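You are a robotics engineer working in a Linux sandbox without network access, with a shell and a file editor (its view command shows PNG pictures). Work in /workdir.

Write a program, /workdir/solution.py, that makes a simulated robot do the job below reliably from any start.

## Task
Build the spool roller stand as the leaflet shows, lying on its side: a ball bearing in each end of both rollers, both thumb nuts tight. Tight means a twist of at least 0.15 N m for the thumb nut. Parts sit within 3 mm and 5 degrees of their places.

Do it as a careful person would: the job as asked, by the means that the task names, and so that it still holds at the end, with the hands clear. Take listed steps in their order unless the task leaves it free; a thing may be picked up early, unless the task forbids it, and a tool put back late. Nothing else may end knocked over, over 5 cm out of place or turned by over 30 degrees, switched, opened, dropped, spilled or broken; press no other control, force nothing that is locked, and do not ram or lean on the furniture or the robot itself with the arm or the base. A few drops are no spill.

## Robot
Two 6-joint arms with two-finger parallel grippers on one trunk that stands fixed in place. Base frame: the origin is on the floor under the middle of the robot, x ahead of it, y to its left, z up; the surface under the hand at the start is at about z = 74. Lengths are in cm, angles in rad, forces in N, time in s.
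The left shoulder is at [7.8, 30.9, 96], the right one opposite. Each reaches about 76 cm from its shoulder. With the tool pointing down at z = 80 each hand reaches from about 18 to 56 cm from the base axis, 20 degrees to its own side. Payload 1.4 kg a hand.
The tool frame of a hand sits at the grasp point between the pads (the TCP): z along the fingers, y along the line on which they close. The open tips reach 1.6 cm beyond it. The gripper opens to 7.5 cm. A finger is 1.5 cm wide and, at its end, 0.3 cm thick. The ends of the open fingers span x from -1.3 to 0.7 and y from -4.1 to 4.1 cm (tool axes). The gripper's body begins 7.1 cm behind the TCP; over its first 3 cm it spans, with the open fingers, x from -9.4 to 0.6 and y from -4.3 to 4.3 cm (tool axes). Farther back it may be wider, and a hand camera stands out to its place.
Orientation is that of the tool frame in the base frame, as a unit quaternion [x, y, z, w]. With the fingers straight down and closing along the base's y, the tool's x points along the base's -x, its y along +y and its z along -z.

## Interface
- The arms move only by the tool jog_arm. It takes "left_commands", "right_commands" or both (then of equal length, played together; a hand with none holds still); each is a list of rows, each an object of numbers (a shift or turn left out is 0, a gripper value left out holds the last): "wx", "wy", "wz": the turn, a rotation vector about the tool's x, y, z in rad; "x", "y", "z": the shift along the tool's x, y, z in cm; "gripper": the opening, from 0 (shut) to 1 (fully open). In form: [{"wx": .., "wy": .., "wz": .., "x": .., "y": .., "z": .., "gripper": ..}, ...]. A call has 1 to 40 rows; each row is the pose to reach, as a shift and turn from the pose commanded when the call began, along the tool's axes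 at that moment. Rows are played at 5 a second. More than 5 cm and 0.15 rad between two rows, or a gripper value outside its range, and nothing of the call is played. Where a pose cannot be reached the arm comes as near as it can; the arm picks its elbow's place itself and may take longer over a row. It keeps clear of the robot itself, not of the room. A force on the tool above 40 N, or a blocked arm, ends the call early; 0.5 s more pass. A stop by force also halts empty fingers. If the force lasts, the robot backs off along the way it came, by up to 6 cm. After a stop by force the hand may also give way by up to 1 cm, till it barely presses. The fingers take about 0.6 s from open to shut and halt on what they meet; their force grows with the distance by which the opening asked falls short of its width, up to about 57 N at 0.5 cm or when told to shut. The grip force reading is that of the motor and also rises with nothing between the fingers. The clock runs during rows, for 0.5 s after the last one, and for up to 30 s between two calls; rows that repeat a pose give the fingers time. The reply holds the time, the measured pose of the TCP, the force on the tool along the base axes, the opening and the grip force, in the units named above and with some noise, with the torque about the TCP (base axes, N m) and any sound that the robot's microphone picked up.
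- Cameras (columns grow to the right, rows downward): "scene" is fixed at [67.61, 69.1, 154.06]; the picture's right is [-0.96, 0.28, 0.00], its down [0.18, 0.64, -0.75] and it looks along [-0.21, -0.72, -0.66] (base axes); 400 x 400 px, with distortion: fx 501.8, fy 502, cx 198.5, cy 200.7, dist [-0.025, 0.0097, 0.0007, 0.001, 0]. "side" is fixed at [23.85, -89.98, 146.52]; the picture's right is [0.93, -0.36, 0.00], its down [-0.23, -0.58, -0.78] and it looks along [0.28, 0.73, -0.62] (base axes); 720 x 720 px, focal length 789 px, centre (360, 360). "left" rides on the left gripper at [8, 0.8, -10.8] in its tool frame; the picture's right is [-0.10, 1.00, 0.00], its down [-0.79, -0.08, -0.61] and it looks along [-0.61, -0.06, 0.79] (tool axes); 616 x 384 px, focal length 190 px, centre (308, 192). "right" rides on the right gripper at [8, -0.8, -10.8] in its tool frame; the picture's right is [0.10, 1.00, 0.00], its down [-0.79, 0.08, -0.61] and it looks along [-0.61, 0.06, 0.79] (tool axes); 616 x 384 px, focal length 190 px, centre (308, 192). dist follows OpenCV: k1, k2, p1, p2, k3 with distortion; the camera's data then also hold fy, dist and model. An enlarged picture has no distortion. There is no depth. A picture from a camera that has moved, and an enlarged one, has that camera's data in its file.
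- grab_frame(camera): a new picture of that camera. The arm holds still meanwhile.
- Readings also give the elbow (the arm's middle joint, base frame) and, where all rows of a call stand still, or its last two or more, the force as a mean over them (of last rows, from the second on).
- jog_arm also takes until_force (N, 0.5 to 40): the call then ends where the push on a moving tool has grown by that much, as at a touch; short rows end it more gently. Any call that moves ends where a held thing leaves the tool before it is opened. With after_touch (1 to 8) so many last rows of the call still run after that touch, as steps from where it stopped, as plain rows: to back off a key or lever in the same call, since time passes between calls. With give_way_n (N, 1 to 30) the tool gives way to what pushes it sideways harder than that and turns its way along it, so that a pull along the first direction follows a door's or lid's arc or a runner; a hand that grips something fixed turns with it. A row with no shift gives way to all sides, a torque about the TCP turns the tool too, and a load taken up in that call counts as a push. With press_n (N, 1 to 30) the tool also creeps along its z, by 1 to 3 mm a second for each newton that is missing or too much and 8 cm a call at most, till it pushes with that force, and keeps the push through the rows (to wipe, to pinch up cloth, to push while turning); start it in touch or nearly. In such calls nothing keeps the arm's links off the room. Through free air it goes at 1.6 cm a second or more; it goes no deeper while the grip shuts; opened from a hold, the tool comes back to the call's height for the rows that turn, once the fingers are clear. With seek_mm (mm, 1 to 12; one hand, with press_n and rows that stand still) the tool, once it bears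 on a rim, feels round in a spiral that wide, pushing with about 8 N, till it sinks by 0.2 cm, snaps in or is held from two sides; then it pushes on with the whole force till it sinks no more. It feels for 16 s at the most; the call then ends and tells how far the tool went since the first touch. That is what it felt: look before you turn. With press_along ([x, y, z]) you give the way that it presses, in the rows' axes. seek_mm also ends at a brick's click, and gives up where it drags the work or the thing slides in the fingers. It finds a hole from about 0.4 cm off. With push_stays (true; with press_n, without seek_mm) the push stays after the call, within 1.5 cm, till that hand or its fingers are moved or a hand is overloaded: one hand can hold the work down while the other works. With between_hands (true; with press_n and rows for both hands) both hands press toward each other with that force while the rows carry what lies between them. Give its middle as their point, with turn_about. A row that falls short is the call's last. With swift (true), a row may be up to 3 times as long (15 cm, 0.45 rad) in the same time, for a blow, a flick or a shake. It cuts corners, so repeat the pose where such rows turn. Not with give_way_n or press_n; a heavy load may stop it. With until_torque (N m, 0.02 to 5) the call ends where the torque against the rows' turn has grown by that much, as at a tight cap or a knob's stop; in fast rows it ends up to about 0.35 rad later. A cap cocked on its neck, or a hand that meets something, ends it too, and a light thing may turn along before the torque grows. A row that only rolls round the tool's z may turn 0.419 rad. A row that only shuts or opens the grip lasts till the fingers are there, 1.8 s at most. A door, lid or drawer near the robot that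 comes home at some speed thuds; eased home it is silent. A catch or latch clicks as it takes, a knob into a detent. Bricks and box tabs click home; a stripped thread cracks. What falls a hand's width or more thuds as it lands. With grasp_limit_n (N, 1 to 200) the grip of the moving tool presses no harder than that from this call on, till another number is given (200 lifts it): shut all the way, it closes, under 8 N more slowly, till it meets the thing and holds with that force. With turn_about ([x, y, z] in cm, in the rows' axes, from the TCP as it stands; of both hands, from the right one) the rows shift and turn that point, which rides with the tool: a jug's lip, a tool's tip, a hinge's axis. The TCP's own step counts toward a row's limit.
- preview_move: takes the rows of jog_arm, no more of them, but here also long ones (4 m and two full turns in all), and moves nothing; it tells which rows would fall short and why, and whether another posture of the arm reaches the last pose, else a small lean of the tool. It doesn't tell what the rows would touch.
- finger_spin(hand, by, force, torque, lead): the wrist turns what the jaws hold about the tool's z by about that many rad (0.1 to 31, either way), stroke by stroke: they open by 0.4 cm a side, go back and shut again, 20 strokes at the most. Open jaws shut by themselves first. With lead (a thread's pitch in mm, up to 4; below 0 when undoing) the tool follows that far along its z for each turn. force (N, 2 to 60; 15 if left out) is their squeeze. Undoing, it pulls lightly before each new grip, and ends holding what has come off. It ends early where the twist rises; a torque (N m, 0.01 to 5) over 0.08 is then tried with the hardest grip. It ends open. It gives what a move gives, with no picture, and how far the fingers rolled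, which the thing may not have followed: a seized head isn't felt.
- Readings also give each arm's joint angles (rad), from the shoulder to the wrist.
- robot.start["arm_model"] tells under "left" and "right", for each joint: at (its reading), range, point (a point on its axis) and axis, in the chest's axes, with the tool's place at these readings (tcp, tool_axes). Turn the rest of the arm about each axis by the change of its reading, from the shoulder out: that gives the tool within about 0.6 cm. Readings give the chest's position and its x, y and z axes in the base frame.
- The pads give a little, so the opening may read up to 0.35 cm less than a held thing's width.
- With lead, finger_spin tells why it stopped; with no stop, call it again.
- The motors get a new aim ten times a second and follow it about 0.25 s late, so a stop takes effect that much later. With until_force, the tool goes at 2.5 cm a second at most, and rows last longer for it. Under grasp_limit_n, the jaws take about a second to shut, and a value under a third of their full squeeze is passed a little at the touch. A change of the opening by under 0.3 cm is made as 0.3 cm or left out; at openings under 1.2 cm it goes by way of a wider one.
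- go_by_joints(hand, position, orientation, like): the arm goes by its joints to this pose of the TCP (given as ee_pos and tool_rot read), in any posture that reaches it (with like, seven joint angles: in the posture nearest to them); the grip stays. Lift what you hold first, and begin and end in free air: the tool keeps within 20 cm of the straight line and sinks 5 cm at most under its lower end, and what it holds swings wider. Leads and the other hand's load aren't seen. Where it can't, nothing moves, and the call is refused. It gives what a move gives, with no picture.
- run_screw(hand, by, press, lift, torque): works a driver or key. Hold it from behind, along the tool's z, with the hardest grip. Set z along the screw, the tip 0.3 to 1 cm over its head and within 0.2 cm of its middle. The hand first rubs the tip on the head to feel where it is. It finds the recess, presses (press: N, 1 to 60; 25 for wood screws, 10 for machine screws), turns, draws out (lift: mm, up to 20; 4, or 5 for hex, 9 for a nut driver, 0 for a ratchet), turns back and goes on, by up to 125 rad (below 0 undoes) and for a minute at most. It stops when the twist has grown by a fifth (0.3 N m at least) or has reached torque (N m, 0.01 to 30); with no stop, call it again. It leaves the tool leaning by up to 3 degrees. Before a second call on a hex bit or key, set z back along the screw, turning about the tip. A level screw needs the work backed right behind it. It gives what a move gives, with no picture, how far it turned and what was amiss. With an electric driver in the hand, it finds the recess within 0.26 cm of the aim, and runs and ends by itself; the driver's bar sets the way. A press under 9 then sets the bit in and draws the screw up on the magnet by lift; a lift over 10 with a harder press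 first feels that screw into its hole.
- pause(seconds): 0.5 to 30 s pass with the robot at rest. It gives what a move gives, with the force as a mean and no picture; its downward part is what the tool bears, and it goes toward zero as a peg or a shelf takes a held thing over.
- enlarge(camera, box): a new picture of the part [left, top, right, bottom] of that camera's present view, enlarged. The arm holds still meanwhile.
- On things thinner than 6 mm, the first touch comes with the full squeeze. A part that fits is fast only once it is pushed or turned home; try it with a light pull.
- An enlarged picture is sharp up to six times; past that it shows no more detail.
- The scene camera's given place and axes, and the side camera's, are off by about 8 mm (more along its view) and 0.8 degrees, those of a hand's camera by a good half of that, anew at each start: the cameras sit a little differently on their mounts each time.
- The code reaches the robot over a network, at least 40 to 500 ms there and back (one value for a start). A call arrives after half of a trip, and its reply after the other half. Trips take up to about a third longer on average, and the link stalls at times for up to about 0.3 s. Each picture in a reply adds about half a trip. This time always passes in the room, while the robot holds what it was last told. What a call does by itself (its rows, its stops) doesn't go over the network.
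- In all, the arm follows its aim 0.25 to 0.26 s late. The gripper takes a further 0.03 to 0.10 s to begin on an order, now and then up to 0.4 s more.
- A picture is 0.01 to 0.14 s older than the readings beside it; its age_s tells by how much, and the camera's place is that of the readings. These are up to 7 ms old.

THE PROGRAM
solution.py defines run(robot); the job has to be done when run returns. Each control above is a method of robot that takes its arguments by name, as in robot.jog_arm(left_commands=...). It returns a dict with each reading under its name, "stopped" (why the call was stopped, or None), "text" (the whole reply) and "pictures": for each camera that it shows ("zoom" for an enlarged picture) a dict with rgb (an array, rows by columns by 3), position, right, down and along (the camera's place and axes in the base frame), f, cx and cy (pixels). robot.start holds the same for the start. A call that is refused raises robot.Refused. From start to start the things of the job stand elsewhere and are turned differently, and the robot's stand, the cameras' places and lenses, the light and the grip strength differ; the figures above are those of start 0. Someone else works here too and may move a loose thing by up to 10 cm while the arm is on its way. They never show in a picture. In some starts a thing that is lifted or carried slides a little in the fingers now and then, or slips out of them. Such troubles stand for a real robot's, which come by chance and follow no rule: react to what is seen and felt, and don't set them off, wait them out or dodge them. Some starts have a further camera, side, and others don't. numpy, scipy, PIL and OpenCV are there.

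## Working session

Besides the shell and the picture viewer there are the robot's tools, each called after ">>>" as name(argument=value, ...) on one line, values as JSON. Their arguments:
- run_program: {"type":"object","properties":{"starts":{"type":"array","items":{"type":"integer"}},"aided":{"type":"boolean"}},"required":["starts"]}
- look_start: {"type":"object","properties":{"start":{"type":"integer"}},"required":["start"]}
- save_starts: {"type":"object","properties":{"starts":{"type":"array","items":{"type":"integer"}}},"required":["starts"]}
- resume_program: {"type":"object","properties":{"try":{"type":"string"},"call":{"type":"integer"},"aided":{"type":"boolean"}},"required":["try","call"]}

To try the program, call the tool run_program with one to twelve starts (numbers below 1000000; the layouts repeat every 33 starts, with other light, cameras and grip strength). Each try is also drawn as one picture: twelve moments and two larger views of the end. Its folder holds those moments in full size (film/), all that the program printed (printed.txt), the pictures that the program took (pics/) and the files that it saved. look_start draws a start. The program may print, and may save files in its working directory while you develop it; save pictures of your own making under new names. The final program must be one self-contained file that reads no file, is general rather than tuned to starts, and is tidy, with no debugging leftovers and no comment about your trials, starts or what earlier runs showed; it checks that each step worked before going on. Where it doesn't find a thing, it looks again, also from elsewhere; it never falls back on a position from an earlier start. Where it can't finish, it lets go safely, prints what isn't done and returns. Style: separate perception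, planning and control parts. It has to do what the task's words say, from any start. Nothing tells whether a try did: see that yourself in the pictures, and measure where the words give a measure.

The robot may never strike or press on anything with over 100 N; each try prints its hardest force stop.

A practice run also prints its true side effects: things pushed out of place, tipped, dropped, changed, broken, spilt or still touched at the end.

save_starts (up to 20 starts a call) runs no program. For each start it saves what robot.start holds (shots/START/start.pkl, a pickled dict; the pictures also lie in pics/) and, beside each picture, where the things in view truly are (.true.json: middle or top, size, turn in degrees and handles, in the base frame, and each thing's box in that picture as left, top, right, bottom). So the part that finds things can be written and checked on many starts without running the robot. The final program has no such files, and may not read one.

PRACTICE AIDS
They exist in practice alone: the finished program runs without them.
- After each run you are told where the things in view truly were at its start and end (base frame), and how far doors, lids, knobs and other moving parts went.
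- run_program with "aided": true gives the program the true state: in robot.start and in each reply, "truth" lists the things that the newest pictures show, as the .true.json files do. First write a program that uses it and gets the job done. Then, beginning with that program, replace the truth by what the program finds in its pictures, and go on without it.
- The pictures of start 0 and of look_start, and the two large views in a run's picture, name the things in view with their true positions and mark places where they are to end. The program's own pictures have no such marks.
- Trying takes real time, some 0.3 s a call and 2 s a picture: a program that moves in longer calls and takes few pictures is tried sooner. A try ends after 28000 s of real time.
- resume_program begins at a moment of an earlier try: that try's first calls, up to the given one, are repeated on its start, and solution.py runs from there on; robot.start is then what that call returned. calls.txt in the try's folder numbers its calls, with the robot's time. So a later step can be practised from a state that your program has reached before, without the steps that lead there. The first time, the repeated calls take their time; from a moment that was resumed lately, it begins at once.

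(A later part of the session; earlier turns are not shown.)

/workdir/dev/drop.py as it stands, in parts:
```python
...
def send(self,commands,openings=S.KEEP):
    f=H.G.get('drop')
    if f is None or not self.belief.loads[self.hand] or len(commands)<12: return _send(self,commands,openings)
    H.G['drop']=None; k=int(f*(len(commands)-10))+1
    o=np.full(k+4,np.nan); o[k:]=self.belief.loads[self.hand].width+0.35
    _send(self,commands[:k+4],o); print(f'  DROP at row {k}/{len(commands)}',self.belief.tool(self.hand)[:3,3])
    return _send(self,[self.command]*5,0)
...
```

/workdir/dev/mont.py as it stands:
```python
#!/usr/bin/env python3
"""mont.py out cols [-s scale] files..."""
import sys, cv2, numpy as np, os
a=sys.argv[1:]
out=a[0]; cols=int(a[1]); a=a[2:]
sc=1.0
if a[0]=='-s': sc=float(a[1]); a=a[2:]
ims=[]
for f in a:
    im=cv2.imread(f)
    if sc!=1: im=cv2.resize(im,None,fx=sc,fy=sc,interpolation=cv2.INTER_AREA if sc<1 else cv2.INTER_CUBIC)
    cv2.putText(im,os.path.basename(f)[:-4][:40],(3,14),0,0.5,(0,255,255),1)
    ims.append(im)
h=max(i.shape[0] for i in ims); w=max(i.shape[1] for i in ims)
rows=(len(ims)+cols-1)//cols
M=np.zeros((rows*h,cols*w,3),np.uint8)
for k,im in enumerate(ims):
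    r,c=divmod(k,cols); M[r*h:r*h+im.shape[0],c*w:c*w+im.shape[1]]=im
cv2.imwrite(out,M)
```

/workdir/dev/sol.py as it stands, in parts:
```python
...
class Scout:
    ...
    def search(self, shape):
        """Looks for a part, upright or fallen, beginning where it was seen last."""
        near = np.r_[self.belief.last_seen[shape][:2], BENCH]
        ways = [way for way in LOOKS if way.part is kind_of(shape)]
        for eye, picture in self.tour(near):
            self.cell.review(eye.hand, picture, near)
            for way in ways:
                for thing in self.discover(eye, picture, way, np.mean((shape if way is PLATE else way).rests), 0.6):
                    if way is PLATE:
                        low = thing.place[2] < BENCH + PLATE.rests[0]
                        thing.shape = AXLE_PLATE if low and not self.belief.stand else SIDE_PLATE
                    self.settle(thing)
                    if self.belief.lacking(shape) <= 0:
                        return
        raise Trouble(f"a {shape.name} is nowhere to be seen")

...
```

```bash
cd /workdir; for s in 10 12 13 15 16 17 25 26; do echo "=== $s"; grep -E "DROP|LANDED|RESULT" runs/036_start$s/log.txt | sed -E 's/\[ +/[/g; s/ +/ /g; s/stand \[.*//; s/DROP at row //; s/RESULT/->/; s/LANDED//; s/is nowhere to be seen//; s/\[array.*//' | tr -d '\n' | sed -E 's/ ([0-9]+\/[0-9]+) \[[^]]*\]/\n\1/g' | cut -c1-170; echo; done
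```

```text
=== 10

1/25  thumb nut [([38.5, -20.4, 74.7], 0, [74.0, 75.4])]  -> found 
4/23  bearing [([33.9, 16.8, 75.8], 47, [74.5, 77.1])]  -> not found a bearing 
21/31  roller [([39.0, 6.0, 78.5], 0, [74.8, 82.2])]  -> taken [([39.1, 5.9, 80.9], 0)]
4/25  thumb nut [([46.5, -16.0, 74.7], 0, [74.0, 75.4])]  -> found 
1/29  bearing [([38.3, 33.1, 74.8], 151, [73.8, 75.9]), ([33.9, 16.8, 75.8], 46, [74.6, 77.0])]  -> not found a bearing 
2/28  side plate [([52.0, -19.6, 75.6], 0, [75.2, 76.0])]  -> taken [([52.2, -19.6, 77.9], 0)]
10/28  roller [([45.0, 11.2, 77.7], 0, [74.0, 81.4])]  -> found 
25/39  cross brace [([30.9, -7.6, 74.4], 90, [74.0, 74.8])]  -> taken [([52.8, -2.6, 76.6], 90)]

=== 12

4/32  thumb nut [([47.6, -42.4, 74.7], 180, [74.0, 75.4])]  -> not found a thumb nut 
13/41  bearing [([39.1, 33.0, 74.3], 0, [74.0, 74.7])]  -> found 
9/34  roller [([51.1, 26.2, 77.7], 0, [74.0, 81.4])]  -> found 
12/23  thumb nut [([32.6, -2.0, 74.7], 0, [74.0, 75.4]), ([47.6, -42.4, 74.7], 180, [74.0, 75.4])]  -> found 
11/34  bearing [([43.4, 24.5, 74.3], 0, [74.0, 74.7])]  -> found 
8/28  side plate [([49.4, -12.8, 74.4], 180, [74.0, 74.8])]  -> found 
14/28  roller [([46.9, -0.5, 75.9], 90, [73.3, 78.5])]  -> taken []
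14/32  cross brace [([40.1, 2.1, 76.9], 90, [74.8, 79.0])]  -> not found a cross brace 

=== 13

6/23  thumb nut [([35.7, -23.3, 74.7], 0, [74.0, 75.4])]  -> found 
5/27  bearing [([38.4, 23.3, 75.8], 46, [74.6, 77.0])]  -> not found a bearing 
24/34  roller [([36.4, -11.6, 78.5], 0, [74.8, 82.2])]  -> not found a roller 
8/23  thumb nut [([36.3, -20.3, 74.7], 0, [74.0, 75.4])]  -> found 
13/28  bearing [([38.5, 23.5, 75.8], 46, [74.6, 77.0]), ([38.6, -5.5, 75.1], 0, [74.8, 75.5])]  -> taken [([38.6, -5.5, 77.5], 0)]
15/28  side plate [([44.9, -10.9, 74.9], 169, [74.0, 75.7])]  -> not found a bearing  -> other a bearing  -> other a bearing 

=== 15

6/26  thumb nut [([35.5, -25.5, 74.7], 0, [74.0, 75.4])]  -> found 
13/28  bearing [([36.2, -1.0, 75.1], 0, [74.8, 75.5])]  -> taken [([36.2, -0.9, 77.7], 0)]
13/27  roller [([39.5, -4.1, 78.5], 0, [74.8, 82.2])]  -> taken [([39.6, -3.8, 80.9], 0)]
11/26  thumb nut [([33.2, -1.7, 74.7], 0, [74.0, 75.4])]  -> found 
11/24  bearing [([42.1, -7.5, 74.3], 0, [74.0, 74.7])]  -> found 
2/25  side plate [([46.4, -18.9, 75.6], 0, [75.2, 76.0])]  -> taken [([46.0, -18.9, 78.0], 1)]
9/24  roller [([33.0, -14.2, 77.7], 0, [74.0, 81.4])]  -> found 
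1/37  cross brace [([46.5, -35.5, 79.0], 0, [74.5, 83.6])]  -> taken [([46.6, -35.2, 81.5], 0)]

=== 16

5/23  thumb nut [([41.5, -18.7, 74.7], 0, [74.0, 75.4])]  -> found 
6/29  bearing [([34.0, 17.1, 75.1], 0, [74.8, 75.5])]  -> taken [([34.4, 16.9, 77.8], 0)]
12/26  roller [([41.9, -2.0, 78.5], 0, [74.8, 82.2])]  -> taken [([41.9, -1.9, 80.8], 0)]
3/23  thumb nut [([42.2, -18.4, 74.7], 0, [74.0, 75.4])]  -> found 
15/30  bearing [([45.1, -0.4, 75.1], 0, [74.8, 75.5])]  -> taken [([45.2, -0.1, 77.4], 0)]
11/26  side plate [([48.2, -8.1, 74.4], 0, [74.0, 74.8])]  -> taken [([48.0, -8.1, 76.7], 0)]
5/22  roller [([35.2, 8.2, 77.7], 0, [74.0, 81.4])]  -> found 
7/38  cross brace [([41.8, -39.4, 76.3], 94, [74.0, 78.7])]  -> not found a cross brace 

=== 17

7/23  thumb nut [([39.7, -12.3, 74.7], 0, [74.0, 75.4])]  -> found 
10/26  bearing [([38.0, 8.1, 75.1], 0, [74.8, 75.5])]  -> taken [([38.1, 8.0, 77.9], 1)]
21/34  roller [([41.5, 15.0, 75.9], 90, [73.6, 78.2])]  -> taken []
13/25  thumb nut [([45.0, -12.4, 74.7], 180, [74.0, 75.4])]  -> not found a thumb nut 
16/27  bearing [([43.3, -0.5, 75.1], 90, [73.6, 76.6])]  -> not found a bearing 
3/26  side plate [([50.8, -13.2, 75.6], 0, [75.2, 76.0])]  -> taken [([50.8, -13.2, 77.8], 0)]
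12/27  roller [([43.1, 14.4, 77.7], 0, [74.0, 81.4])]  -> found 
14/34  cross brace [([43.8, 5.1, 75.0], 96, [73.9, 76.1])]  -> taken [([47.0, 28.4, 77.1], 91)]

=== 25

14/39  thumb nut [([38.2, -0.9, 74.7], 0, [74.0, 75.4])]  -> found 
12/32  bearing [([50.6, 12.1, 74.3], 0, [74.0, 74.7])]  -> found 
1/30  roller [([38.6, 22.9, 77.7], 0, [74.0, 81.4])]  -> found 
3/22  thumb nut [([38.5, -1.4, 74.7], 0, [74.0, 75.4])]  -> found 
12/37  bearing [([51.9, 28.7, 74.3], 0, [74.0, 74.7])]  -> found 
2/26  side plate [([56.9, -17.5, 75.6], 0, [75.2, 76.0])]  -> taken [([56.9, -17.5, 77.8], 0)]
6/26  roller [([40.9, 19.8, 77.7], 0, [74.0, 81.4])]  -> found 
23/37  cross brace [([42.5, 5.6, 76.9], 90, [74.8, 79.0])]  -> not found a cross brace 

=== 26

4/24  thumb nut [([35.4, -23.6, 74.7], 0, [74.0, 75.4])]  -> found 
1/33  bearing [([37.6, 18.6, 74.8], 152, [73.8, 75.8])]  -> not found a bearing 
1/28  roller [([60.6, 17.7, 75.9], 90, [73.3, 78.5])]  -> taken []
12/24  thumb nut [([35.5, -18.1, 74.7], 180, [74.0, 75.4])]  -> not found a thumb nut 
7/26  bearing [([37.7, 18.7, 74.8], 153, [73.8, 75.8]), ([34.5, 5.6, 74.7], 23, [73.9, 75.5])]  -> not found a bearing 
4/45  side plate [([58.0, -23.7, 75.6], 0, [75.2, 76.0])]  -> taken [([58.3, -23.6, 77.8], 0)]
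12/28  roller [([47.1, 5.2, 77.7], 180, [74.0, 81.4])]  -> found 
15/41  cross brace [([47.6, -17.0, 74.4], 90, [74.0, 74.8])]  -> taken [([47.7, -17.1, 77.0], 90)]
```

```bash
cd /workdir
python3 dev/mont.py view/a.png 4 -s 0.7 runs/036_start10/f/*landed1.jpg runs/036_start10/f/*landed4.jpg runs/036_start13/f/*landed1.jpg runs/036_start26/f/*landed1.jpg runs/036_start26/f/*landed4.jpg runs/036_start17/f/*landed4.jpg runs/036_start12/f/*landed0.jpg runs/036_start13/f/*landed5.jpg runs/036_start12/f/*landed7.jpg runs/036_start16/f/*landed7.jpg runs/036_start25/f/*landed7.jpg runs/036_start17/f/*landed7.jpg; cat dev/slips.py; grep -h -B3 "STOPPED" runs/0{26,27,30,31,35}_start*/log.txt | grep -E "in hand|STOPPED|offset" | cut -c1-150
```

```text
import sys,re,glob,numpy as np
for f in sorted(glob.glob(f'/workdir/runs/{int(sys.argv[1]):03d}_start*/log.txt')):
    held=None; out=[]; step=0; first=False
    calls={int(l.split()[0]):float(l.split()[1]) for l in open(f.replace('log.txt','calls.txt')) if l[0].isdigit()}
    for l in open(f):
        if l.startswith('STEP'): step=int(l.split()[1]); held=None
        m=re.match(r'  pick \[(\d+)\] (.*?) (left|right)',l)
        if m: held=None; want=m[2]
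        if 'pick miss' in l: held=want; t0=None
        if 'on stand' in l or 'stroke' in l: held=None
        m=re.match(r'   fit +\d+ \[(\d+)\] (.{10}) +(\d+)/ *(\d+) at \[(.*?)\] d \[(.*?)\] \[(.*?)\]',l)
        if m and held and m[2].strip()==held[:10].strip():
            d=np.array(m[6].split(),float); a=np.array(m[7].split(),float); t=calls.get(int(m[1]),0); t0=t0 or t
            if np.abs(d).max()>.17 or np.abs(a).max()>1.6: out.append(f"s{step} {held} +{t-t0:.0f}s {m[3]}/{m[4]} {(d*10).round().astype(int).tolist()} {a.round().astype(int).tolist()}")
        if 'has left the fingers' in l and 'TROUBLE' in l: out.append(f"s{step} DROP {held} +{calls.get(int(re.search(r'\[(\d+)\]',l)[1]),0)-(t0 or 0):.0f}s"); held=None
    print(f.split('/')[-2],'; '.join(out[:9]))
   [335] jog_arm STOPPED: stopped in row 33 (right hand): the force on the tool passed its limit at 40 N (the readings are from after the stop); the c
   [336] jog_arm STOPPED: stopped in row 1 (right hand): the force on the tool passed its limit at 40 N (the readings are from after the stop); the co
   [337] jog_arm STOPPED: stopped in row 3 (right hand): the force on the tool passed its limit at 40 N (the readings are from after the stop); the co
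   [342] jog_arm STOPPED: stopped in row 6 (right hand): the force on the tool passed its limit at 40 N (the readings are from after the stop); the co
   [345] jog_arm STOPPED: stopped in row 3 (right hand): the force on the tool passed its limit at 40 N (the readings are from after the stop); the co
   in hand [-0.03 -1.49  2.33  0.13  0.04 -0.04] F[-0.2, 0.6, -1.5] w4.1
   [147] jog_arm STOPPED: stopped in row 28 (right hand): the held thing left the tool; the commanded pose is now the measured one
   [397] jog_arm STOPPED: stopped in row 20 (right hand): the held thing left the tool; the commanded pose is now the measured one
   [420] jog_arm STOPPED: stopped in row 23 (right hand): the held thing left the tool; the commanded pose is now the measured one
   [242] jog_arm STOPPED: stopped in row 8 (left hand): the held thing left the tool; the commanded pose is now the measured one
   [424] jog_arm STOPPED: stopped in row 22 (right hand): the held thing left the tool; the commanded pose is now the measured one
   [449] jog_arm STOPPED: stopped in row 23 (right hand): the held thing left the tool; the commanded pose is now the measured one
   in hand [ 2.34  0.06 -0.2  -1.25  0.1  -5.21] F[1.2, 0.0, -2.4] w4.9
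   [271] jog_arm STOPPED: stopped in row 9 (right hand): the held thing left the tool; the commanded pose is now the measured one
   [586] jog_arm STOPPED: stopped in row 25 (left hand): the held thing left the tool; the commanded pose is now the measured one
   [613] jog_arm STOPPED: stopped in row 18 (left hand): the held thing left the tool; the commanded pose is now the measured one
   [636] jog_arm STOPPED: stopped in row 18 (left hand): the held thing left the tool; the commanded pose is now the measured one
   [295] jog_arm STOPPED: stopped in row 12 (right hand): the force on the tool passed its limit at 42 N (the readings are from after the stop); the c
   [463] jog_arm STOPPED: stopped in row 17 (left hand): the held thing left the tool; the commanded pose is now the measured one
   [486] jog_arm STOPPED: stopped in row 18 (left hand): the held thing left the tool; the commanded pose is now the measured one
   in hand [-0.54  0.63  1.62  0.09 -0.11 -0.08] F[0.4, 1.1, -1.9] w2.04
   [220] jog_arm STOPPED: stopped in row 14 (left hand): the held thing left the tool; the commanded pose is now the measured one
   [396] jog_arm STOPPED: stopped in row 23 (right hand): the held thing left the tool; the commanded pose is now the measured one
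   [422] jog_arm STOPPED: stopped in row 21 (right hand): the held thing left the tool; the commanded pose is now the measured one
   in hand [ 0.16  0.02  0.36  0.28 -0.1   0.5 ] F[2.8, 1.0, -1.2] w2.61
   [300] jog_arm STOPPED: stopped in row 13 (right hand): the held thing left the tool; the commanded pose is now the measured one
   in hand [ 0.63 -1.59  0.56 -0.82 -0.3  -0.04] F[-0.2, 0.4, -2.0] w3.68
   [151] jog_arm STOPPED: stopped in row 13 (left hand): the held thing left the tool; the commanded pose is now the measured one
   [163] jog_arm STOPPED: stopped in row 8 (right hand): the held thing left the tool; the commanded pose is now the measured one
```

View /workdir/view/a.png

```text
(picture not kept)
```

```bash
cd /workdir && sed -n '108,372p' src/b_shapes.py
```

```text
        side[:, axis], side[:, 1 - axis] = sign * half[axis], np.linspace(-reach, reach, len(side))
        points.append(side)
        outward.append(np.tile(sign * np.eye(3)[axis], (len(side), 1)))
    return np.vstack(points), np.vstack(outward)


def facing(eye, points, normals):
    return np.einsum("ni,ni->n", unit(eye - points), np.broadcast_to(normals, points.shape))


def marking(eye, outline, channel, inward=True, weight=1.0, face=UP):
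    """An outline on a level face, across which the channel rises inward or outward."""
    points, outward = outline
    edges = Edges.of(points, np.cross(UP, outward), -outward if inward else outward, channel, weight)
    return edges.subset(facing(eye, points, face) > 0.1)


def rim(eye, outline, slopes, channel, sign=1, weight=1.0):
    """Those parts of a rim that stand out against what lies behind.

    slopes tells how many degrees the normals of the rim's two faces point above the level.
    """
    points, outward = outline
    first, second = (outward * np.cos(s * DEG) + UP * np.sin(s * DEG) for s in slopes)
    edges = Edges.of(points, np.cross(UP, outward), -sign * unit(first + second), channel, weight)
    return edges.subset(facing(eye, points, first) * facing(eye, points, second) < 0)


def flanks(eye, radius, bottom, top, channel, centre=(0, 0), sign=1, weight=1.0, spacing=0.2):
    """The two lines along which an upright cylinder ends for the eye."""
    away = eye[:2] - centre
    bearing, spread = np.arctan2(away[1], away[0]), np.arccos(min(1.0, radius / max(norm(away), 1e-6)))
    heights = np.linspace(bottom, top, max(3, int((top - bottom) / spacing)))
    outward = np.repeat(radial(np.array([bearing - spread, bearing + spread])), len(heights), axis=0)
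    points = outward * radius + [centre[0], centre[1], 0] + np.tile(heights, 2)[:, None] * UP
    return Edges.of(points, UP, -sign * outward, channel, weight).subset(np.full(len(points), spread > 0.5))


def box_outline(eye, low, high, channel, skip=None, spacing=0.15):
    """The silhouette of a box, without the edges of the face whose normal is skip."""
    pieces = []
    for axis, signs in itertools.product(range(3), itertools.product((-1, 1), repeat=2)):
        others = [k for k in range(3) if k != axis]
        normals = [sign * np.eye(3)[k] for k, sign in zip(others, signs)]
        if skip is not None and any(n @ skip > 0.5 for n in normals):
            continue
        points = np.zeros((max(2, int((high[axis] - low[axis]) / spacing)), 3))
        points[:, axis] = np.linspace(low[axis] + 0.12, high[axis] - 0.12, len(points))
        for k, sign in zip(others, signs):
            points[:, k] = high[k] if sign > 0 else low[k]
        edges = Edges.of(points, np.eye(3)[axis], -normals[0] - normals[1], channel)
        pieces.append(edges.subset(facing(eye, points, normals[0]) * facing(eye, points, normals[1]) < 0))
    return Edges.join(pieces)


class Shape:
    """What all parts have: solids, the edges that an eye sees, and the turns that leave them the same."""
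    name: str
    height: float
    solids: list
    rests = (0.0,)                # heights above the bench at which it may be found
    symmetry = np.pi              # the smallest turn that changes nothing; 0 for a round part
    play = 0.08                   # how far it may be out of place on the stand
    fit_error = (0.015, 0.002)    # how well its edges can give its place and its attitude
    depth_error = 0.002           # and its distance from the eye, as a share of it
    evidence = 0.6                # the share of its edges that has to show where it is expected
    inner = np.eye(4)             # the part's pose in these axes

    @property
    def part(self):
        return self

    def edges(self, eye):
        raise NotImplementedError

    def pieces(self, where):
        """The parts that it consists of, each with its pose."""
        return [(self.part, where @ self.inner)]

    def skin(self):
        return np.vstack([solid.skin for solid in self.solids])

    def solids_at(self, where, margin=0.0):
        return [solid.grown(margin).moved(where) for solid in self.solids]

    def against_background(self, eye, edges, solids):
        behind = edges.points + unit(edges.points - eye) * 30
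        covered = np.zeros(len(behind), bool)
        for solid in solids:
            covered |= solid.blocks(eye, behind)
        return edges.subset(~covered)


class Plate(Shape):
    """What the two plates have in common."""
    name, height, rests = "plate", 0.8, (0.6,)
    length, width, thickness = 15.0, 5.0, 0.8
    slot = (3.07, 0.87)
    pitch = 5.2                   # from the middle to each axle
    axles = ((-pitch, 0.0), (pitch, 0.0))
    solids = [Block.box((-7.5, -2.5, 0), (7.5, 2.5, 0.8))]

    def slab_edges(self, eye):
        top, bottom = (rectangle(self.length / 2, self.width / 2, z, 0.6) for z in (self.thickness, 0))
        slot = rectangle(self.slot[0] / 2, self.slot[1] / 2, self.thickness, 0.12, 0.15)
        return [rim(eye, top, TOP, "orange"), rim(eye, bottom, BOTTOM, "orange", weight=0.6),
                marking(eye, slot, "bright", inward=False)]

    def edges(self, eye):
        return Edges.join(self.slab_edges(eye))


class SidePlate(Plate):
    name, rests, play = "side plate", (1.2, 0.0), 0.04
    hole_radius, seat = 0.436, 8.5

    def edges(self, eye):
        holes = [marking(eye, circle(self.hole_radius, self.height, c, 16), "bright", False) for c in self.axles]
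        return Edges.join(self.slab_edges(eye) + holes)


class AxlePlate(Plate):
    name, height, rests = "axle plate", 10.15, (0.0,)
    thread, radius, chamfer, flat = 8.6, 0.4, 0.13, 0.305
    solids = Plate.solids + [Block.column(0.38, 0.8, 10.0, c) for c in Plate.axles]

    def tip_edges(self, eye, among_greys=False):
        """The axles' tips, which may be lighter or darker than a grey background."""
        channel, shoulder = "any" if among_greys else "steel", self.height - self.chamfer
        pieces = []
        for centre in self.axles:
            top = circle(self.flat if among_greys else self.radius - self.chamfer, self.height, centre, 24)
            pieces += [flanks(eye, self.radius, self.thread + 0.3, shoulder - 0.05, channel, centre, spacing=0.12),
                       rim(eye, circle(self.radius, shoulder, centre, 32), (0, 45), channel),
                       marking(eye, top, channel) if among_greys else rim(eye, top, (45, 90), channel)]
        return pieces

    def edges(self, eye):
        return Edges.join(self.slab_edges(eye) + self.tip_edges(eye))


class Bearing(Shape):
    name, height, rests, symmetry, play = "bearing", 0.7, (1.6, 0.0), 0, 0.03
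    fit_error, depth_error = (0.03, 0.015), 0.012
    radius = 1.1
    seal = (0.617, 0.933)
    solids = [Block.column(1.1, 0, 0.7)]

    def edges(self, eye):
        return Edges.join([marking(eye, circle(self.seal[1], self.height), "red"),
                           marking(eye, circle(self.seal[0], self.height, count=32), "red", inward=False)])


class Roller(Shape):
    name, height, symmetry = "roller", 7.4, 0
    fit_error, depth_error, evidence = (0.03, 0.004), 0.005, 0.48
    radius, flange_radius, flange, mouth = 1.5, 1.9, 0.3, 1.2
    solids = [Block.column(1.5, 0, 7.4), Block.column(1.9, 0, 0.3), Block.column(1.9, 7.1, 7.4)]

    def edges(self, eye):
        pieces = [flanks(eye, self.radius, self.flange + 0.2, self.height - self.flange - 0.2, "pale").loosened(0.03),
                  marking(eye, circle(self.mouth, self.height, count=40), "bright", inward=False).loosened(0.07)]
        for bottom in (0, self.height - self.flange):
            for z, face in ((bottom, BOTTOM), (bottom + self.flange, TOP)):
                edges = rim(eye, circle(self.flange_radius, z, count=64), face, "pale")
                pieces.append(self.against_background(eye, edges, self.solids[:1]))
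        return Edges.join(pieces)


class Brace(Shape):
    name, height, rests = "cross brace", 9.1, (0.5,)
    fit_error, depth_error = (0.03, 0.006), 0.005
    width, thickness = 4.2, 0.8
    tab_width, tab = 3.0, 0.7
    solids = [Block.box((-2.1, -0.4, 0.7), (2.1, 0.4, 8.4)), Block.box((-1.5, -0.4, 0.1), (1.5, 0.4, 9.0))]

    def edges(self, eye):
        x, y, tab_x = self.width / 2, self.thickness / 2, self.tab_width / 2
        edges = Edges.join([box_outline(eye, (-x, -y, self.tab), (x, y, self.height - self.tab), "blue"),
                            box_outline(eye, (-tab_x, -y, self.height - self.tab), (tab_x, y, self.height - 0.08),
                                        "blue", skip=-UP)])
        return self.against_background(eye, edges, [solid.grown(-0.05) for solid in self.solids])


class Nut(Shape):
    name, height, symmetry = "thumb nut", 1.4, 0
    fit_error, depth_error = (0.04, 0.02), 0.01
    radius, boss, bore = 1.4, 0.4, 0.43
    start, seat, lead = 10.05, 9.3, 0.125      # heights on the stand at which its thread takes and ends
    solids = [Block.column(1.4, 0.4, 1.4), Block.column(0.7, 0, 0.4)]

    def edges(self, eye):
        return Edges.join([rim(eye, circle(self.radius, self.height, count=64), TOP, "dark"),
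                           rim(eye, circle(self.radius, self.boss, count=64), BOTTOM, "dark"),
                           flanks(eye, self.radius + 0.03, self.boss + 0.1, self.height - 0.1, "dark", weight=0.5),
                           marking(eye, circle(self.bore, self.height, count=16), "dark")])


class Fallen(Shape):
    """A part that has tipped over by some degrees toward +x."""

    def __init__(self, part, degrees, symmetry):
        self.upright, self.name, self.symmetry = part, part.name, symmetry
        self.fit_error, self.depth_error, self.evidence = part.fit_error, part.depth_error, part.evidence
        rotation = rot([0, degrees * DEG, 0]) @ rot_z(np.pi / 2)
        corners = part.skin() @ rotation.T
        low, high = corners.min(0), corners.max(0)
        self.inner = pose(-np.r_[(low + high)[:2] / 2, low[2]], rotation)
        self.height, self.solids = high[2] - low[2], part.solids_at(self.inner)

    @property
    def part(self):
        return self.upright

    def edges(self, eye):
        return self.part.edges(apply(inv(self.inner), eye)).moved(self.inner)


PLATE, SIDE_PLATE, AXLE_PLATE = Plate(), SidePlate(), AxlePlate()
BEARING, ROLLER, BRACE, NUT = Bearing(), Roller(), Brace(), Nut()
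LYING_ROLLER, LYING_BRACE = Fallen(ROLLER, 90, np.pi), Fallen(BRACE, 90, np.pi)
NEEDED = {AXLE_PLATE: 1, SIDE_PLATE: 1, BRACE: 1, ROLLER: 2, NUT: 2, BEARING: 4}


class Stand(AxlePlate):
    """The axle plate with the parts that are on it so far, each as its shape and its pose on the plate."""

    def __init__(self, parts=()):
        self.parts = list(parts)
        self.solids = AXLE_PLATE.solids + [s for shape, seat in self.parts for s in shape.solids_at(seat)]

    def without(self, shape, seat):
        return Stand(part for part in self.parts if part[0] is not shape or norm(part[1][:3, 3] - seat[:3, 3]) > 2)

    def plus(self, shape, seat):
        return Stand(self.without(shape, seat).parts + [(shape, seat)])

    def has(self, shape, seat=None):
        if seat is None:
            return any(part is shape for part, _ in self.parts)
        return len(self.without(shape, seat).parts) < len(self.parts)

    def pieces(self, where):
        return [(AXLE_PLATE, where)] + [(shape, where @ seat) for shape, seat in self.parts]

    def edges(self, eye):
        pieces = self.slab_edges(eye) + self.tip_edges(eye, self.has(ROLLER) and not self.has(SIDE_PLATE))
        for part in self.parts:
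            shape, seat = part
            edges = shape.edges(apply(inv(seat), eye)).moved(seat)
            if shape in (ROLLER, BRACE):
                edges = edges.subset(edges.channels != CHANNEL_INDEX["bright"])
                behind = [s for other in self.parts if other is not part and other[0] in (ROLLER, BRACE)
                          for s in other[0].solids_at(other[1], 0.15)]
                edges = self.against_background(eye, edges, behind)
            if shape is SIDE_PLATE:
                edges = edges.subset(edges.channels == CHANNEL_INDEX["orange"])
            pieces.append(edges.loosened(shape.play, (0.014 / shape.play) ** 2))
        return Edges.join(pieces)


class FingerOutline(Shape):
    """The fingers as their own camera sees them, dark against the bench; the origin is the TCP."""
    solids = []
    lines = (((0.51, 0.06, 1.45), (0.56, 0.16, 1.45), (0, 0, 1), 3),          # from, to, way out, points
```

```bash
cd /workdir && sed -n '1,259p' src/c_vision.py; sed -n 1,40p src/b_shapes.py
```

```text
# ======================================================================================
# Perception: pictures, and fitting a shape to the edges in them
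# ======================================================================================

WOOD = np.array([1.0, 0.72, 0.39])
CHANNELS = {                      # weights on red, green and blue once the bench has the colour WOOD
    "orange": (1.0, -1.39, 0.0),
    "red": (1.0, -0.5, -0.5),
    "blue": (-0.8, 0.0, 0.8),
    "pale": (-0.39, 0.0, 1.0),
    "steel": (-0.39, 0.0, 1.0),
    "bright": (0.5, 0.4, 0.1),
    "dark": (0.5, 0.4, 0.1),
    "any": (0.4, 0.4, 0.3),       # edges in this channel may rise or fall
}
CHANNEL_INDEX = {name: i for i, name in enumerate(CHANNELS)}


def camera_pose(data):
    return pose(data["position"], nearest_rotation(np.column_stack([data["right"], data["down"], data["along"]])))


def colour_gains(rgb):
    """The factors that give the bench in this picture the colour WOOD."""
    colours = rgb.reshape(-1, 3) + 1.0
    redder, yellower = np.log(colours[:, 0] / colours[:, 1]), np.log(colours[:, 1] / colours[:, 2])
    wooden = (redder > 0.05) & (redder < 0.55) & (yellower > 0.4) & (yellower < 0.95) & (colours[:, 0] > 60)
    return WOOD / np.median(colours[wooden] if wooden.any() else colours, axis=0)


class Picture:
    """A picture with its camera's pose and its colours scaled to those of the bench."""

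    def __init__(self, data, gains):
        self.rgb = data["rgb"].astype(np.float32) * gains.astype(np.float32)
        self.pose = camera_pose(data)
        self.f = float(data["f"])
        self.centre = np.array([data["cx"], data["cy"]], float) - 0.5
        self.size = np.array(self.rgb.shape[1::-1])
        self.channels = self.rgb @ np.array(list(CHANNELS.values()), np.float32).T
        steel, dark = (self.channels[..., CHANNEL_INDEX[name]] for name in ("steel", "dark"))
        steel[:], dark[:] = steel.clip(None, 0.22), -np.sqrt(dark + 0.01)
        self.blockers = []
        self.known_gradients = {}

    def project(self, points):
        local = apply(inv(self.pose), points)
        return self.centre + self.f * local[..., :2] / np.maximum(local[..., 2:], 0.1)

    def ray(self, pixels):
        flat = (np.asarray(pixels, float) - self.centre) / self.f
        return unit(np.concatenate([flat, np.ones_like(flat[..., :1])], -1)) @ self.pose[:3, :3].T

    def on_level(self, pixels, height):
        """Where the rays through these pixels meet a level plane."""
        rays = self.ray(pixels)
        reach = (height - self.pose[2, 3]) / np.minimum(rays[..., 2:], -1e-3)
        return self.pose[:3, 3] + rays * reach

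    def holds(self, pixels, margin=2):
        return np.all((pixels >= margin) & (pixels <= self.size - 1 - margin), axis=-1)

    def sample(self, pixels, image=None):
        image = self.rgb if image is None else image
        grid = np.asarray(pixels, np.float32).reshape(len(pixels), -1, 2)
        values = cv2.remap(image, grid[..., 0], grid[..., 1], cv2.INTER_LINEAR, borderMode=cv2.BORDER_REPLICATE)
        return values.reshape(np.shape(pixels)[:-1] + image.shape[2:])

    def gradients(self, blur):
        """For each pixel and channel, the rise across an edge that is about blur pixels wide."""
        if blur not in self.known_gradients:
            smooth = cv2.GaussianBlur(self.channels, (0, 0), blur)
            self.known_gradients[blur] = np.stack(np.gradient(smooth, axis=(1, 0)), -1) * 2.5 * blur
        return self.known_gradients[blur]

    def sees(self, points, blockers=()):
        """Which of these points lie in the picture and behind none of the solids."""
        eye = self.pose[:3, 3]
        seen = self.holds(self.project(points)) & ((points - eye) @ self.pose[:3, 2] > 1)
        for solid in itertools.chain(self.blockers, blockers):
            seen[seen] = ~solid.blocks(eye, points[seen])
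        return seen


@dataclass
class Fit:
    pose: np.ndarray
    spread: np.ndarray            # covariance of the shift and turn, in the shape's axes
    matched: np.ndarray           # for each edge point in view, whether it lies on an edge
    weights: np.ndarray

    def good(self, share, count=20):
        """Whether enough edge points match, counted plainly or by their weights."""
        return self.matched.sum() >= count and max(self.matched.mean(), self.matched @ self.weights / self.weights.sum()) >= share


def edge_offsets(picture, pixels, normals, channels, reach):
    """Along each normal, the offset of the likeliest rising edge within reach, and whether there is one."""
    stride = max(0.5, reach.max() / 12)
    steps = np.arange(-reach.max() - 2, reach.max() + 2.01, stride)
    sideways = np.array([-1.5, 0.0, 1.5])[:, None] * np.stack([-normals[:, 1], normals[:, 0]], -1)[:, None]
    grid = pixels[:, None, None] + steps[:, None, None] * normals[:, None, None] + sideways[:, None]
    profiles = np.zeros(grid.shape[:2], np.float32)
    for channel in np.unique(channels):
        rows = channels == channel
        profiles[rows] = picture.sample(grid[rows], picture.channels[..., channel]).mean(-1)
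    blur = max(0.8 / stride, 0.8)
    taps = np.arange(-int(3 * blur + 0.5), int(3 * blur + 0.5) + 1)
    kernel = taps * np.exp(-0.5 * (taps / blur) ** 2)
    rise = cv2.filter2D(profiles, -1, (kernel / kernel[taps > 0].sum())[None].astype(np.float32),
                        borderType=cv2.BORDER_REPLICATE)
    rise = np.where((channels == CHANNEL_INDEX["any"])[:, None], np.abs(rise), rise)
    middle = rise[:, 1:-1]
    peaks = (middle > rise[:, :-2]) & (middle >= rise[:, 2:]) & (middle > 0.02)
    merit = np.where(peaks, np.sqrt(np.clip(middle, 0, 0.25)) * np.exp(-0.5 * (steps[1:-1] / reach[:, None]) ** 2), 0)
    best = merit.argmax(1) + 1
    rows = np.arange(len(best))
    before, at, after = rise[rows, best - 1], rise[rows, best], rise[rows, best + 1]
    offsets = steps[best] + stride * 0.5 * (before - after) / np.minimum(before - 2 * at + after, -1e-9)
    return offsets, merit.max(1) > 0


@dataclass
class Outline:
    """The edge points of a shape as a picture would show them."""
    edges: Edges
    pixels: np.ndarray
    normals: np.ndarray
    slopes: np.ndarray            # pixels along the normal for each shift and turn of the shape
    scale: float                  # pixels per cm


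def outline_in(picture, shape, where, blockers=()):
    to_camera = inv(picture.pose) @ where
    eye = inv(to_camera)[:3, 3]
    edges = shape.edges(eye)
    seen = picture.sees(apply(where, edges.points), blockers)
    for solid in shape.solids:
        seen[seen] = ~solid.blocks(eye, edges.points[seen])
    if seen.sum() < 3:
        return None
    edges = edges.subset(seen)
    local = apply(to_camera, edges.points)
    pixels = picture.centre + picture.f * local[:, :2] / local[:, 2:]
    slope = np.zeros((len(local), 2, 3))
    slope[:, 0, 0] = slope[:, 1, 1] = 1
    slope[:, :, 2] = -local[:, :2] / local[:, 2:]
    slope = (picture.f / local[:, 2])[:, None, None] * slope @ to_camera[:3, :3]
    along = unit(np.einsum("nij,nj->ni", slope, edges.tangents))
    normals = np.stack([-along[:, 1], along[:, 0]], -1)
    normals *= np.sign(np.einsum("ni,nij,nj->n", normals, slope, edges.rising) + 1e-12)[:, None]
    push = np.einsum("ni,nij->nj", normals, slope)
    slopes = np.hstack([push, np.cross(edges.points, push)])
    return Outline(edges, pixels, normals, slopes, picture.f / np.median(local[:, 2]))


def measure_edges(shape, where, picture, reach_cm, blockers):
    """For the shape's edge points in view: offsets to the picture's edges, and how a step changes them."""
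    outline = outline_in(picture, shape, where, blockers)
    if outline is None:
        return None
    reach = np.maximum(2.0, (reach_cm + outline.edges.play) * outline.scale + 2 * (outline.edges.play > 0))
    offsets, found = edge_offsets(picture, outline.pixels, outline.normals, outline.edges.channels, reach)
    found &= (outline.edges.channels != CHANNEL_INDEX["any"]) | (reach_cm < 0.1)
    return offsets, found, outline.slopes, outline.edges.weights, reach


def search_shape(shape, picture, guesses, radius, blockers=(), grain=0.12):
    """Slides each guess's outline over the picture by up to radius; gives the best pose and its score."""
    best = guesses[0], 0.0
    for guess in guesses:
        outline = outline_in(picture, shape, guess, blockers)
        if outline is None:
            continue
        stride = max(1.0, grain * outline.scale)
        gradients = picture.gradients(round(stride))
        span = np.arange(-int(radius * outline.scale / stride), int(radius * outline.scale / stride) + 1) * stride
        shifts = np.stack(np.meshgrid(span, span), -1).reshape(-1, 2)
        shifts = shifts[np.hypot(*shifts.T) <= span[-1] + 1e-6]
        some = slice(None, None, 1 + len(outline.pixels) // 150)
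        spots = np.clip(np.round(outline.pixels[some] + shifts[:, None]).astype(int), 0, picture.size - 1)
        local = gradients[spots[..., 1], spots[..., 0], outline.edges.channels[some]]
        across = np.einsum("snk,nk->sn", local, outline.normals[some])
        score = (np.clip(across / 0.08, 0, 1) * (across / (np.hypot(local[..., 0], local[..., 1]) + 1e-6)) ** 4).mean(1)
        score *= 1 - 0.1 * np.square(shifts).sum(1) / max(span[-1] ** 2, 1)
        if score.max() > best[1]:
            anchor = apply(guess, outline.edges.points.mean(0))
            moved = picture.on_level(picture.project(anchor) + shifts[score.argmax()], anchor[2])
            best = shifted(guess, moved - anchor), float(score.max())
    return best


def fit_shape(shape, pictures, guess, doubt, reach=0.6, blockers=(), start=None):
    """Moves a shape from a guessed pose onto the edges in the pictures.

    doubt is the covariance of the guess: three shifts and three turns in the shape's axes.
    reach is how far from its edges the search starts.
    """
    stiffness = np.linalg.inv(doubt)
    where = guess if start is None else start
    result = Fit(where, doubt, np.zeros(0, bool), np.zeros(0))
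    reaches = [r for r in reach * 0.6 ** np.arange(10) if r > 0.1] + [0.09, 0.07, 0.05]
    for reach_cm in [reach] + reaches:
        found = [measure_edges(shape, where, p, reach_cm, blockers) for p in pictures]
        found = [m for m in found if m is not None]
        if not found:
            return result
        offsets, valid, slopes, weights, limit = (np.concatenate(column) for column in zip(*found))
        drift = difference(guess, where)
        step = np.zeros(6)
        for share in (1.5, 1.0, 0.7, 0.5):
            width = np.maximum(limit * share, 1.2)
            misses = offsets - slopes @ step
            trust = weights * valid * np.clip(1 - (misses / width) ** 2, 0, 1) ** 2 / np.maximum(0.5 * width, 0.9) ** 2
            information = slopes.T @ (slopes * trust[:, None]) + stiffness
            step = np.linalg.solve(information, slopes.T @ (trust * offsets) - stiffness @ drift)
        where = stepped(where, step)
        close = valid & (np.abs(offsets - slopes @ step) < np.maximum(0.4 * limit, 1.0))
        result = Fit(where, np.linalg.inv(information), close, weights)
    return result


def doubt_of(*deviations):
    return np.diag(np.square(np.hstack(deviations), dtype=float))


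def find_shape(shape, pictures, guess, doubt, blockers=()):
    """Fits a shape from the guess and, if that may be far off and does not fit well, after a coarse search."""
    shift, turn = (np.sqrt(np.linalg.eigvalsh(doubt[k:k + 3, k:k + 3])[-1]) for k in (0, 3))
    radius = np.linalg.norm(shape.skin(), axis=1).max()
    plain = fit_shape(shape, pictures, guess, doubt, 0.3, blockers)
    if shift + turn * radius < 0.15 or plain.good(0.95):
        return plain
    steps = int(min(2.5 * np.sqrt(doubt[5, 5]), shape.symmetry / 2) / (4 * DEG))
    guesses = [guess @ pose(rotation=rot_z(k * 4 * DEG)) for k in range(-steps, steps + 1)]
    start, _ = search_shape(shape, pictures[0], guesses, np.clip(3 * shift, 0.5, 4.0), blockers)
    searched = fit_shape(shape, pictures, guess, doubt, np.clip(2 * turn * radius, 0.3, 0.8), blockers, start)
    return max(plain, searched, key=lambda fit: fit.matched.sum() - 0.4 * len(fit.matched))


def locate_camera(picture, nominal, opening):
    """The camera's true pose in the tool's axes, from the outline of the fingers."""
    fingers = FingerOutline(opening)
    picture.pose, picture.blockers = nominal, []
    span = np.arange(-1.4, 1.41, 0.07)
    shifts = np.stack(np.meshgrid(span, span), -1).reshape(-1, 2)
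    gradients = picture.gradients(2)[:, :, CHANNEL_INDEX["bright"]]
    best, start = 0.0, np.eye(4)
    for depth in np.arange(-2.0, 2.01, 0.25):
        guess = pose(nominal[:3, 2] * depth)
        outline = outline_in(picture, fingers, guess)
        spots = np.clip(np.round(outline.pixels + shifts[:, None] * outline.scale).astype(int), 0, picture.size - 1)
        score = np.clip((gradients[spots[..., 1], spots[..., 0]] * outline.normals).sum(-1) / 0.15, 0, 1).mean(1)
        if score.max() > best:
            best, start = score.max(), shifted(guess, nominal[:3, :2] @ shifts[score.argmax()])
    fit = fit_shape(fingers, [picture], np.eye(4), doubt_of([1.0] * 3, [0.003] * 3), 0.2, start=start)
    return inv(fit.pose) @ nominal if fit.good(0.75) else None


# ======================================================================================
# Geometry: the shapes of the parts, each with its origin in the middle of its underside
# ======================================================================================

TOP, BOTTOM = (0, 90), (0, -90)


@dataclass
class Edges:
    """Points on edges, with the way the edge runs and the way a colour channel rises across it."""
    points: np.ndarray
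    tangents: np.ndarray
    rising: np.ndarray
    channels: np.ndarray
    weights: np.ndarray
    play: np.ndarray              # how far the edge may show out of place, being soft or on a loose part

    @staticmethod
    def of(points, tangents, rising, channel, weight=1.0):
        count = len(points)
        return Edges(points, np.broadcast_to(tangents, (count, 3)), np.broadcast_to(rising, (count, 3)),
                     np.full(count, CHANNEL_INDEX[channel]), np.full(count, float(weight)), np.zeros(count))

    @staticmethod
    def join(pieces):
        return Edges(*(np.concatenate([getattr(p, name) for p in pieces]) for name in Edges.__annotations__))

    def subset(self, keep):
        return Edges(*(getattr(self, name)[keep] for name in Edges.__annotations__))

    def loosened(self, play, weight=1.0):
        return replace(self, weights=self.weights * weight, play=self.play + play)

    def moved(self, where):
        turn = where[:3, :3].T
        return replace(self, points=apply(where, self.points), tangents=self.tangents @ turn, rising=self.rising @ turn)
```

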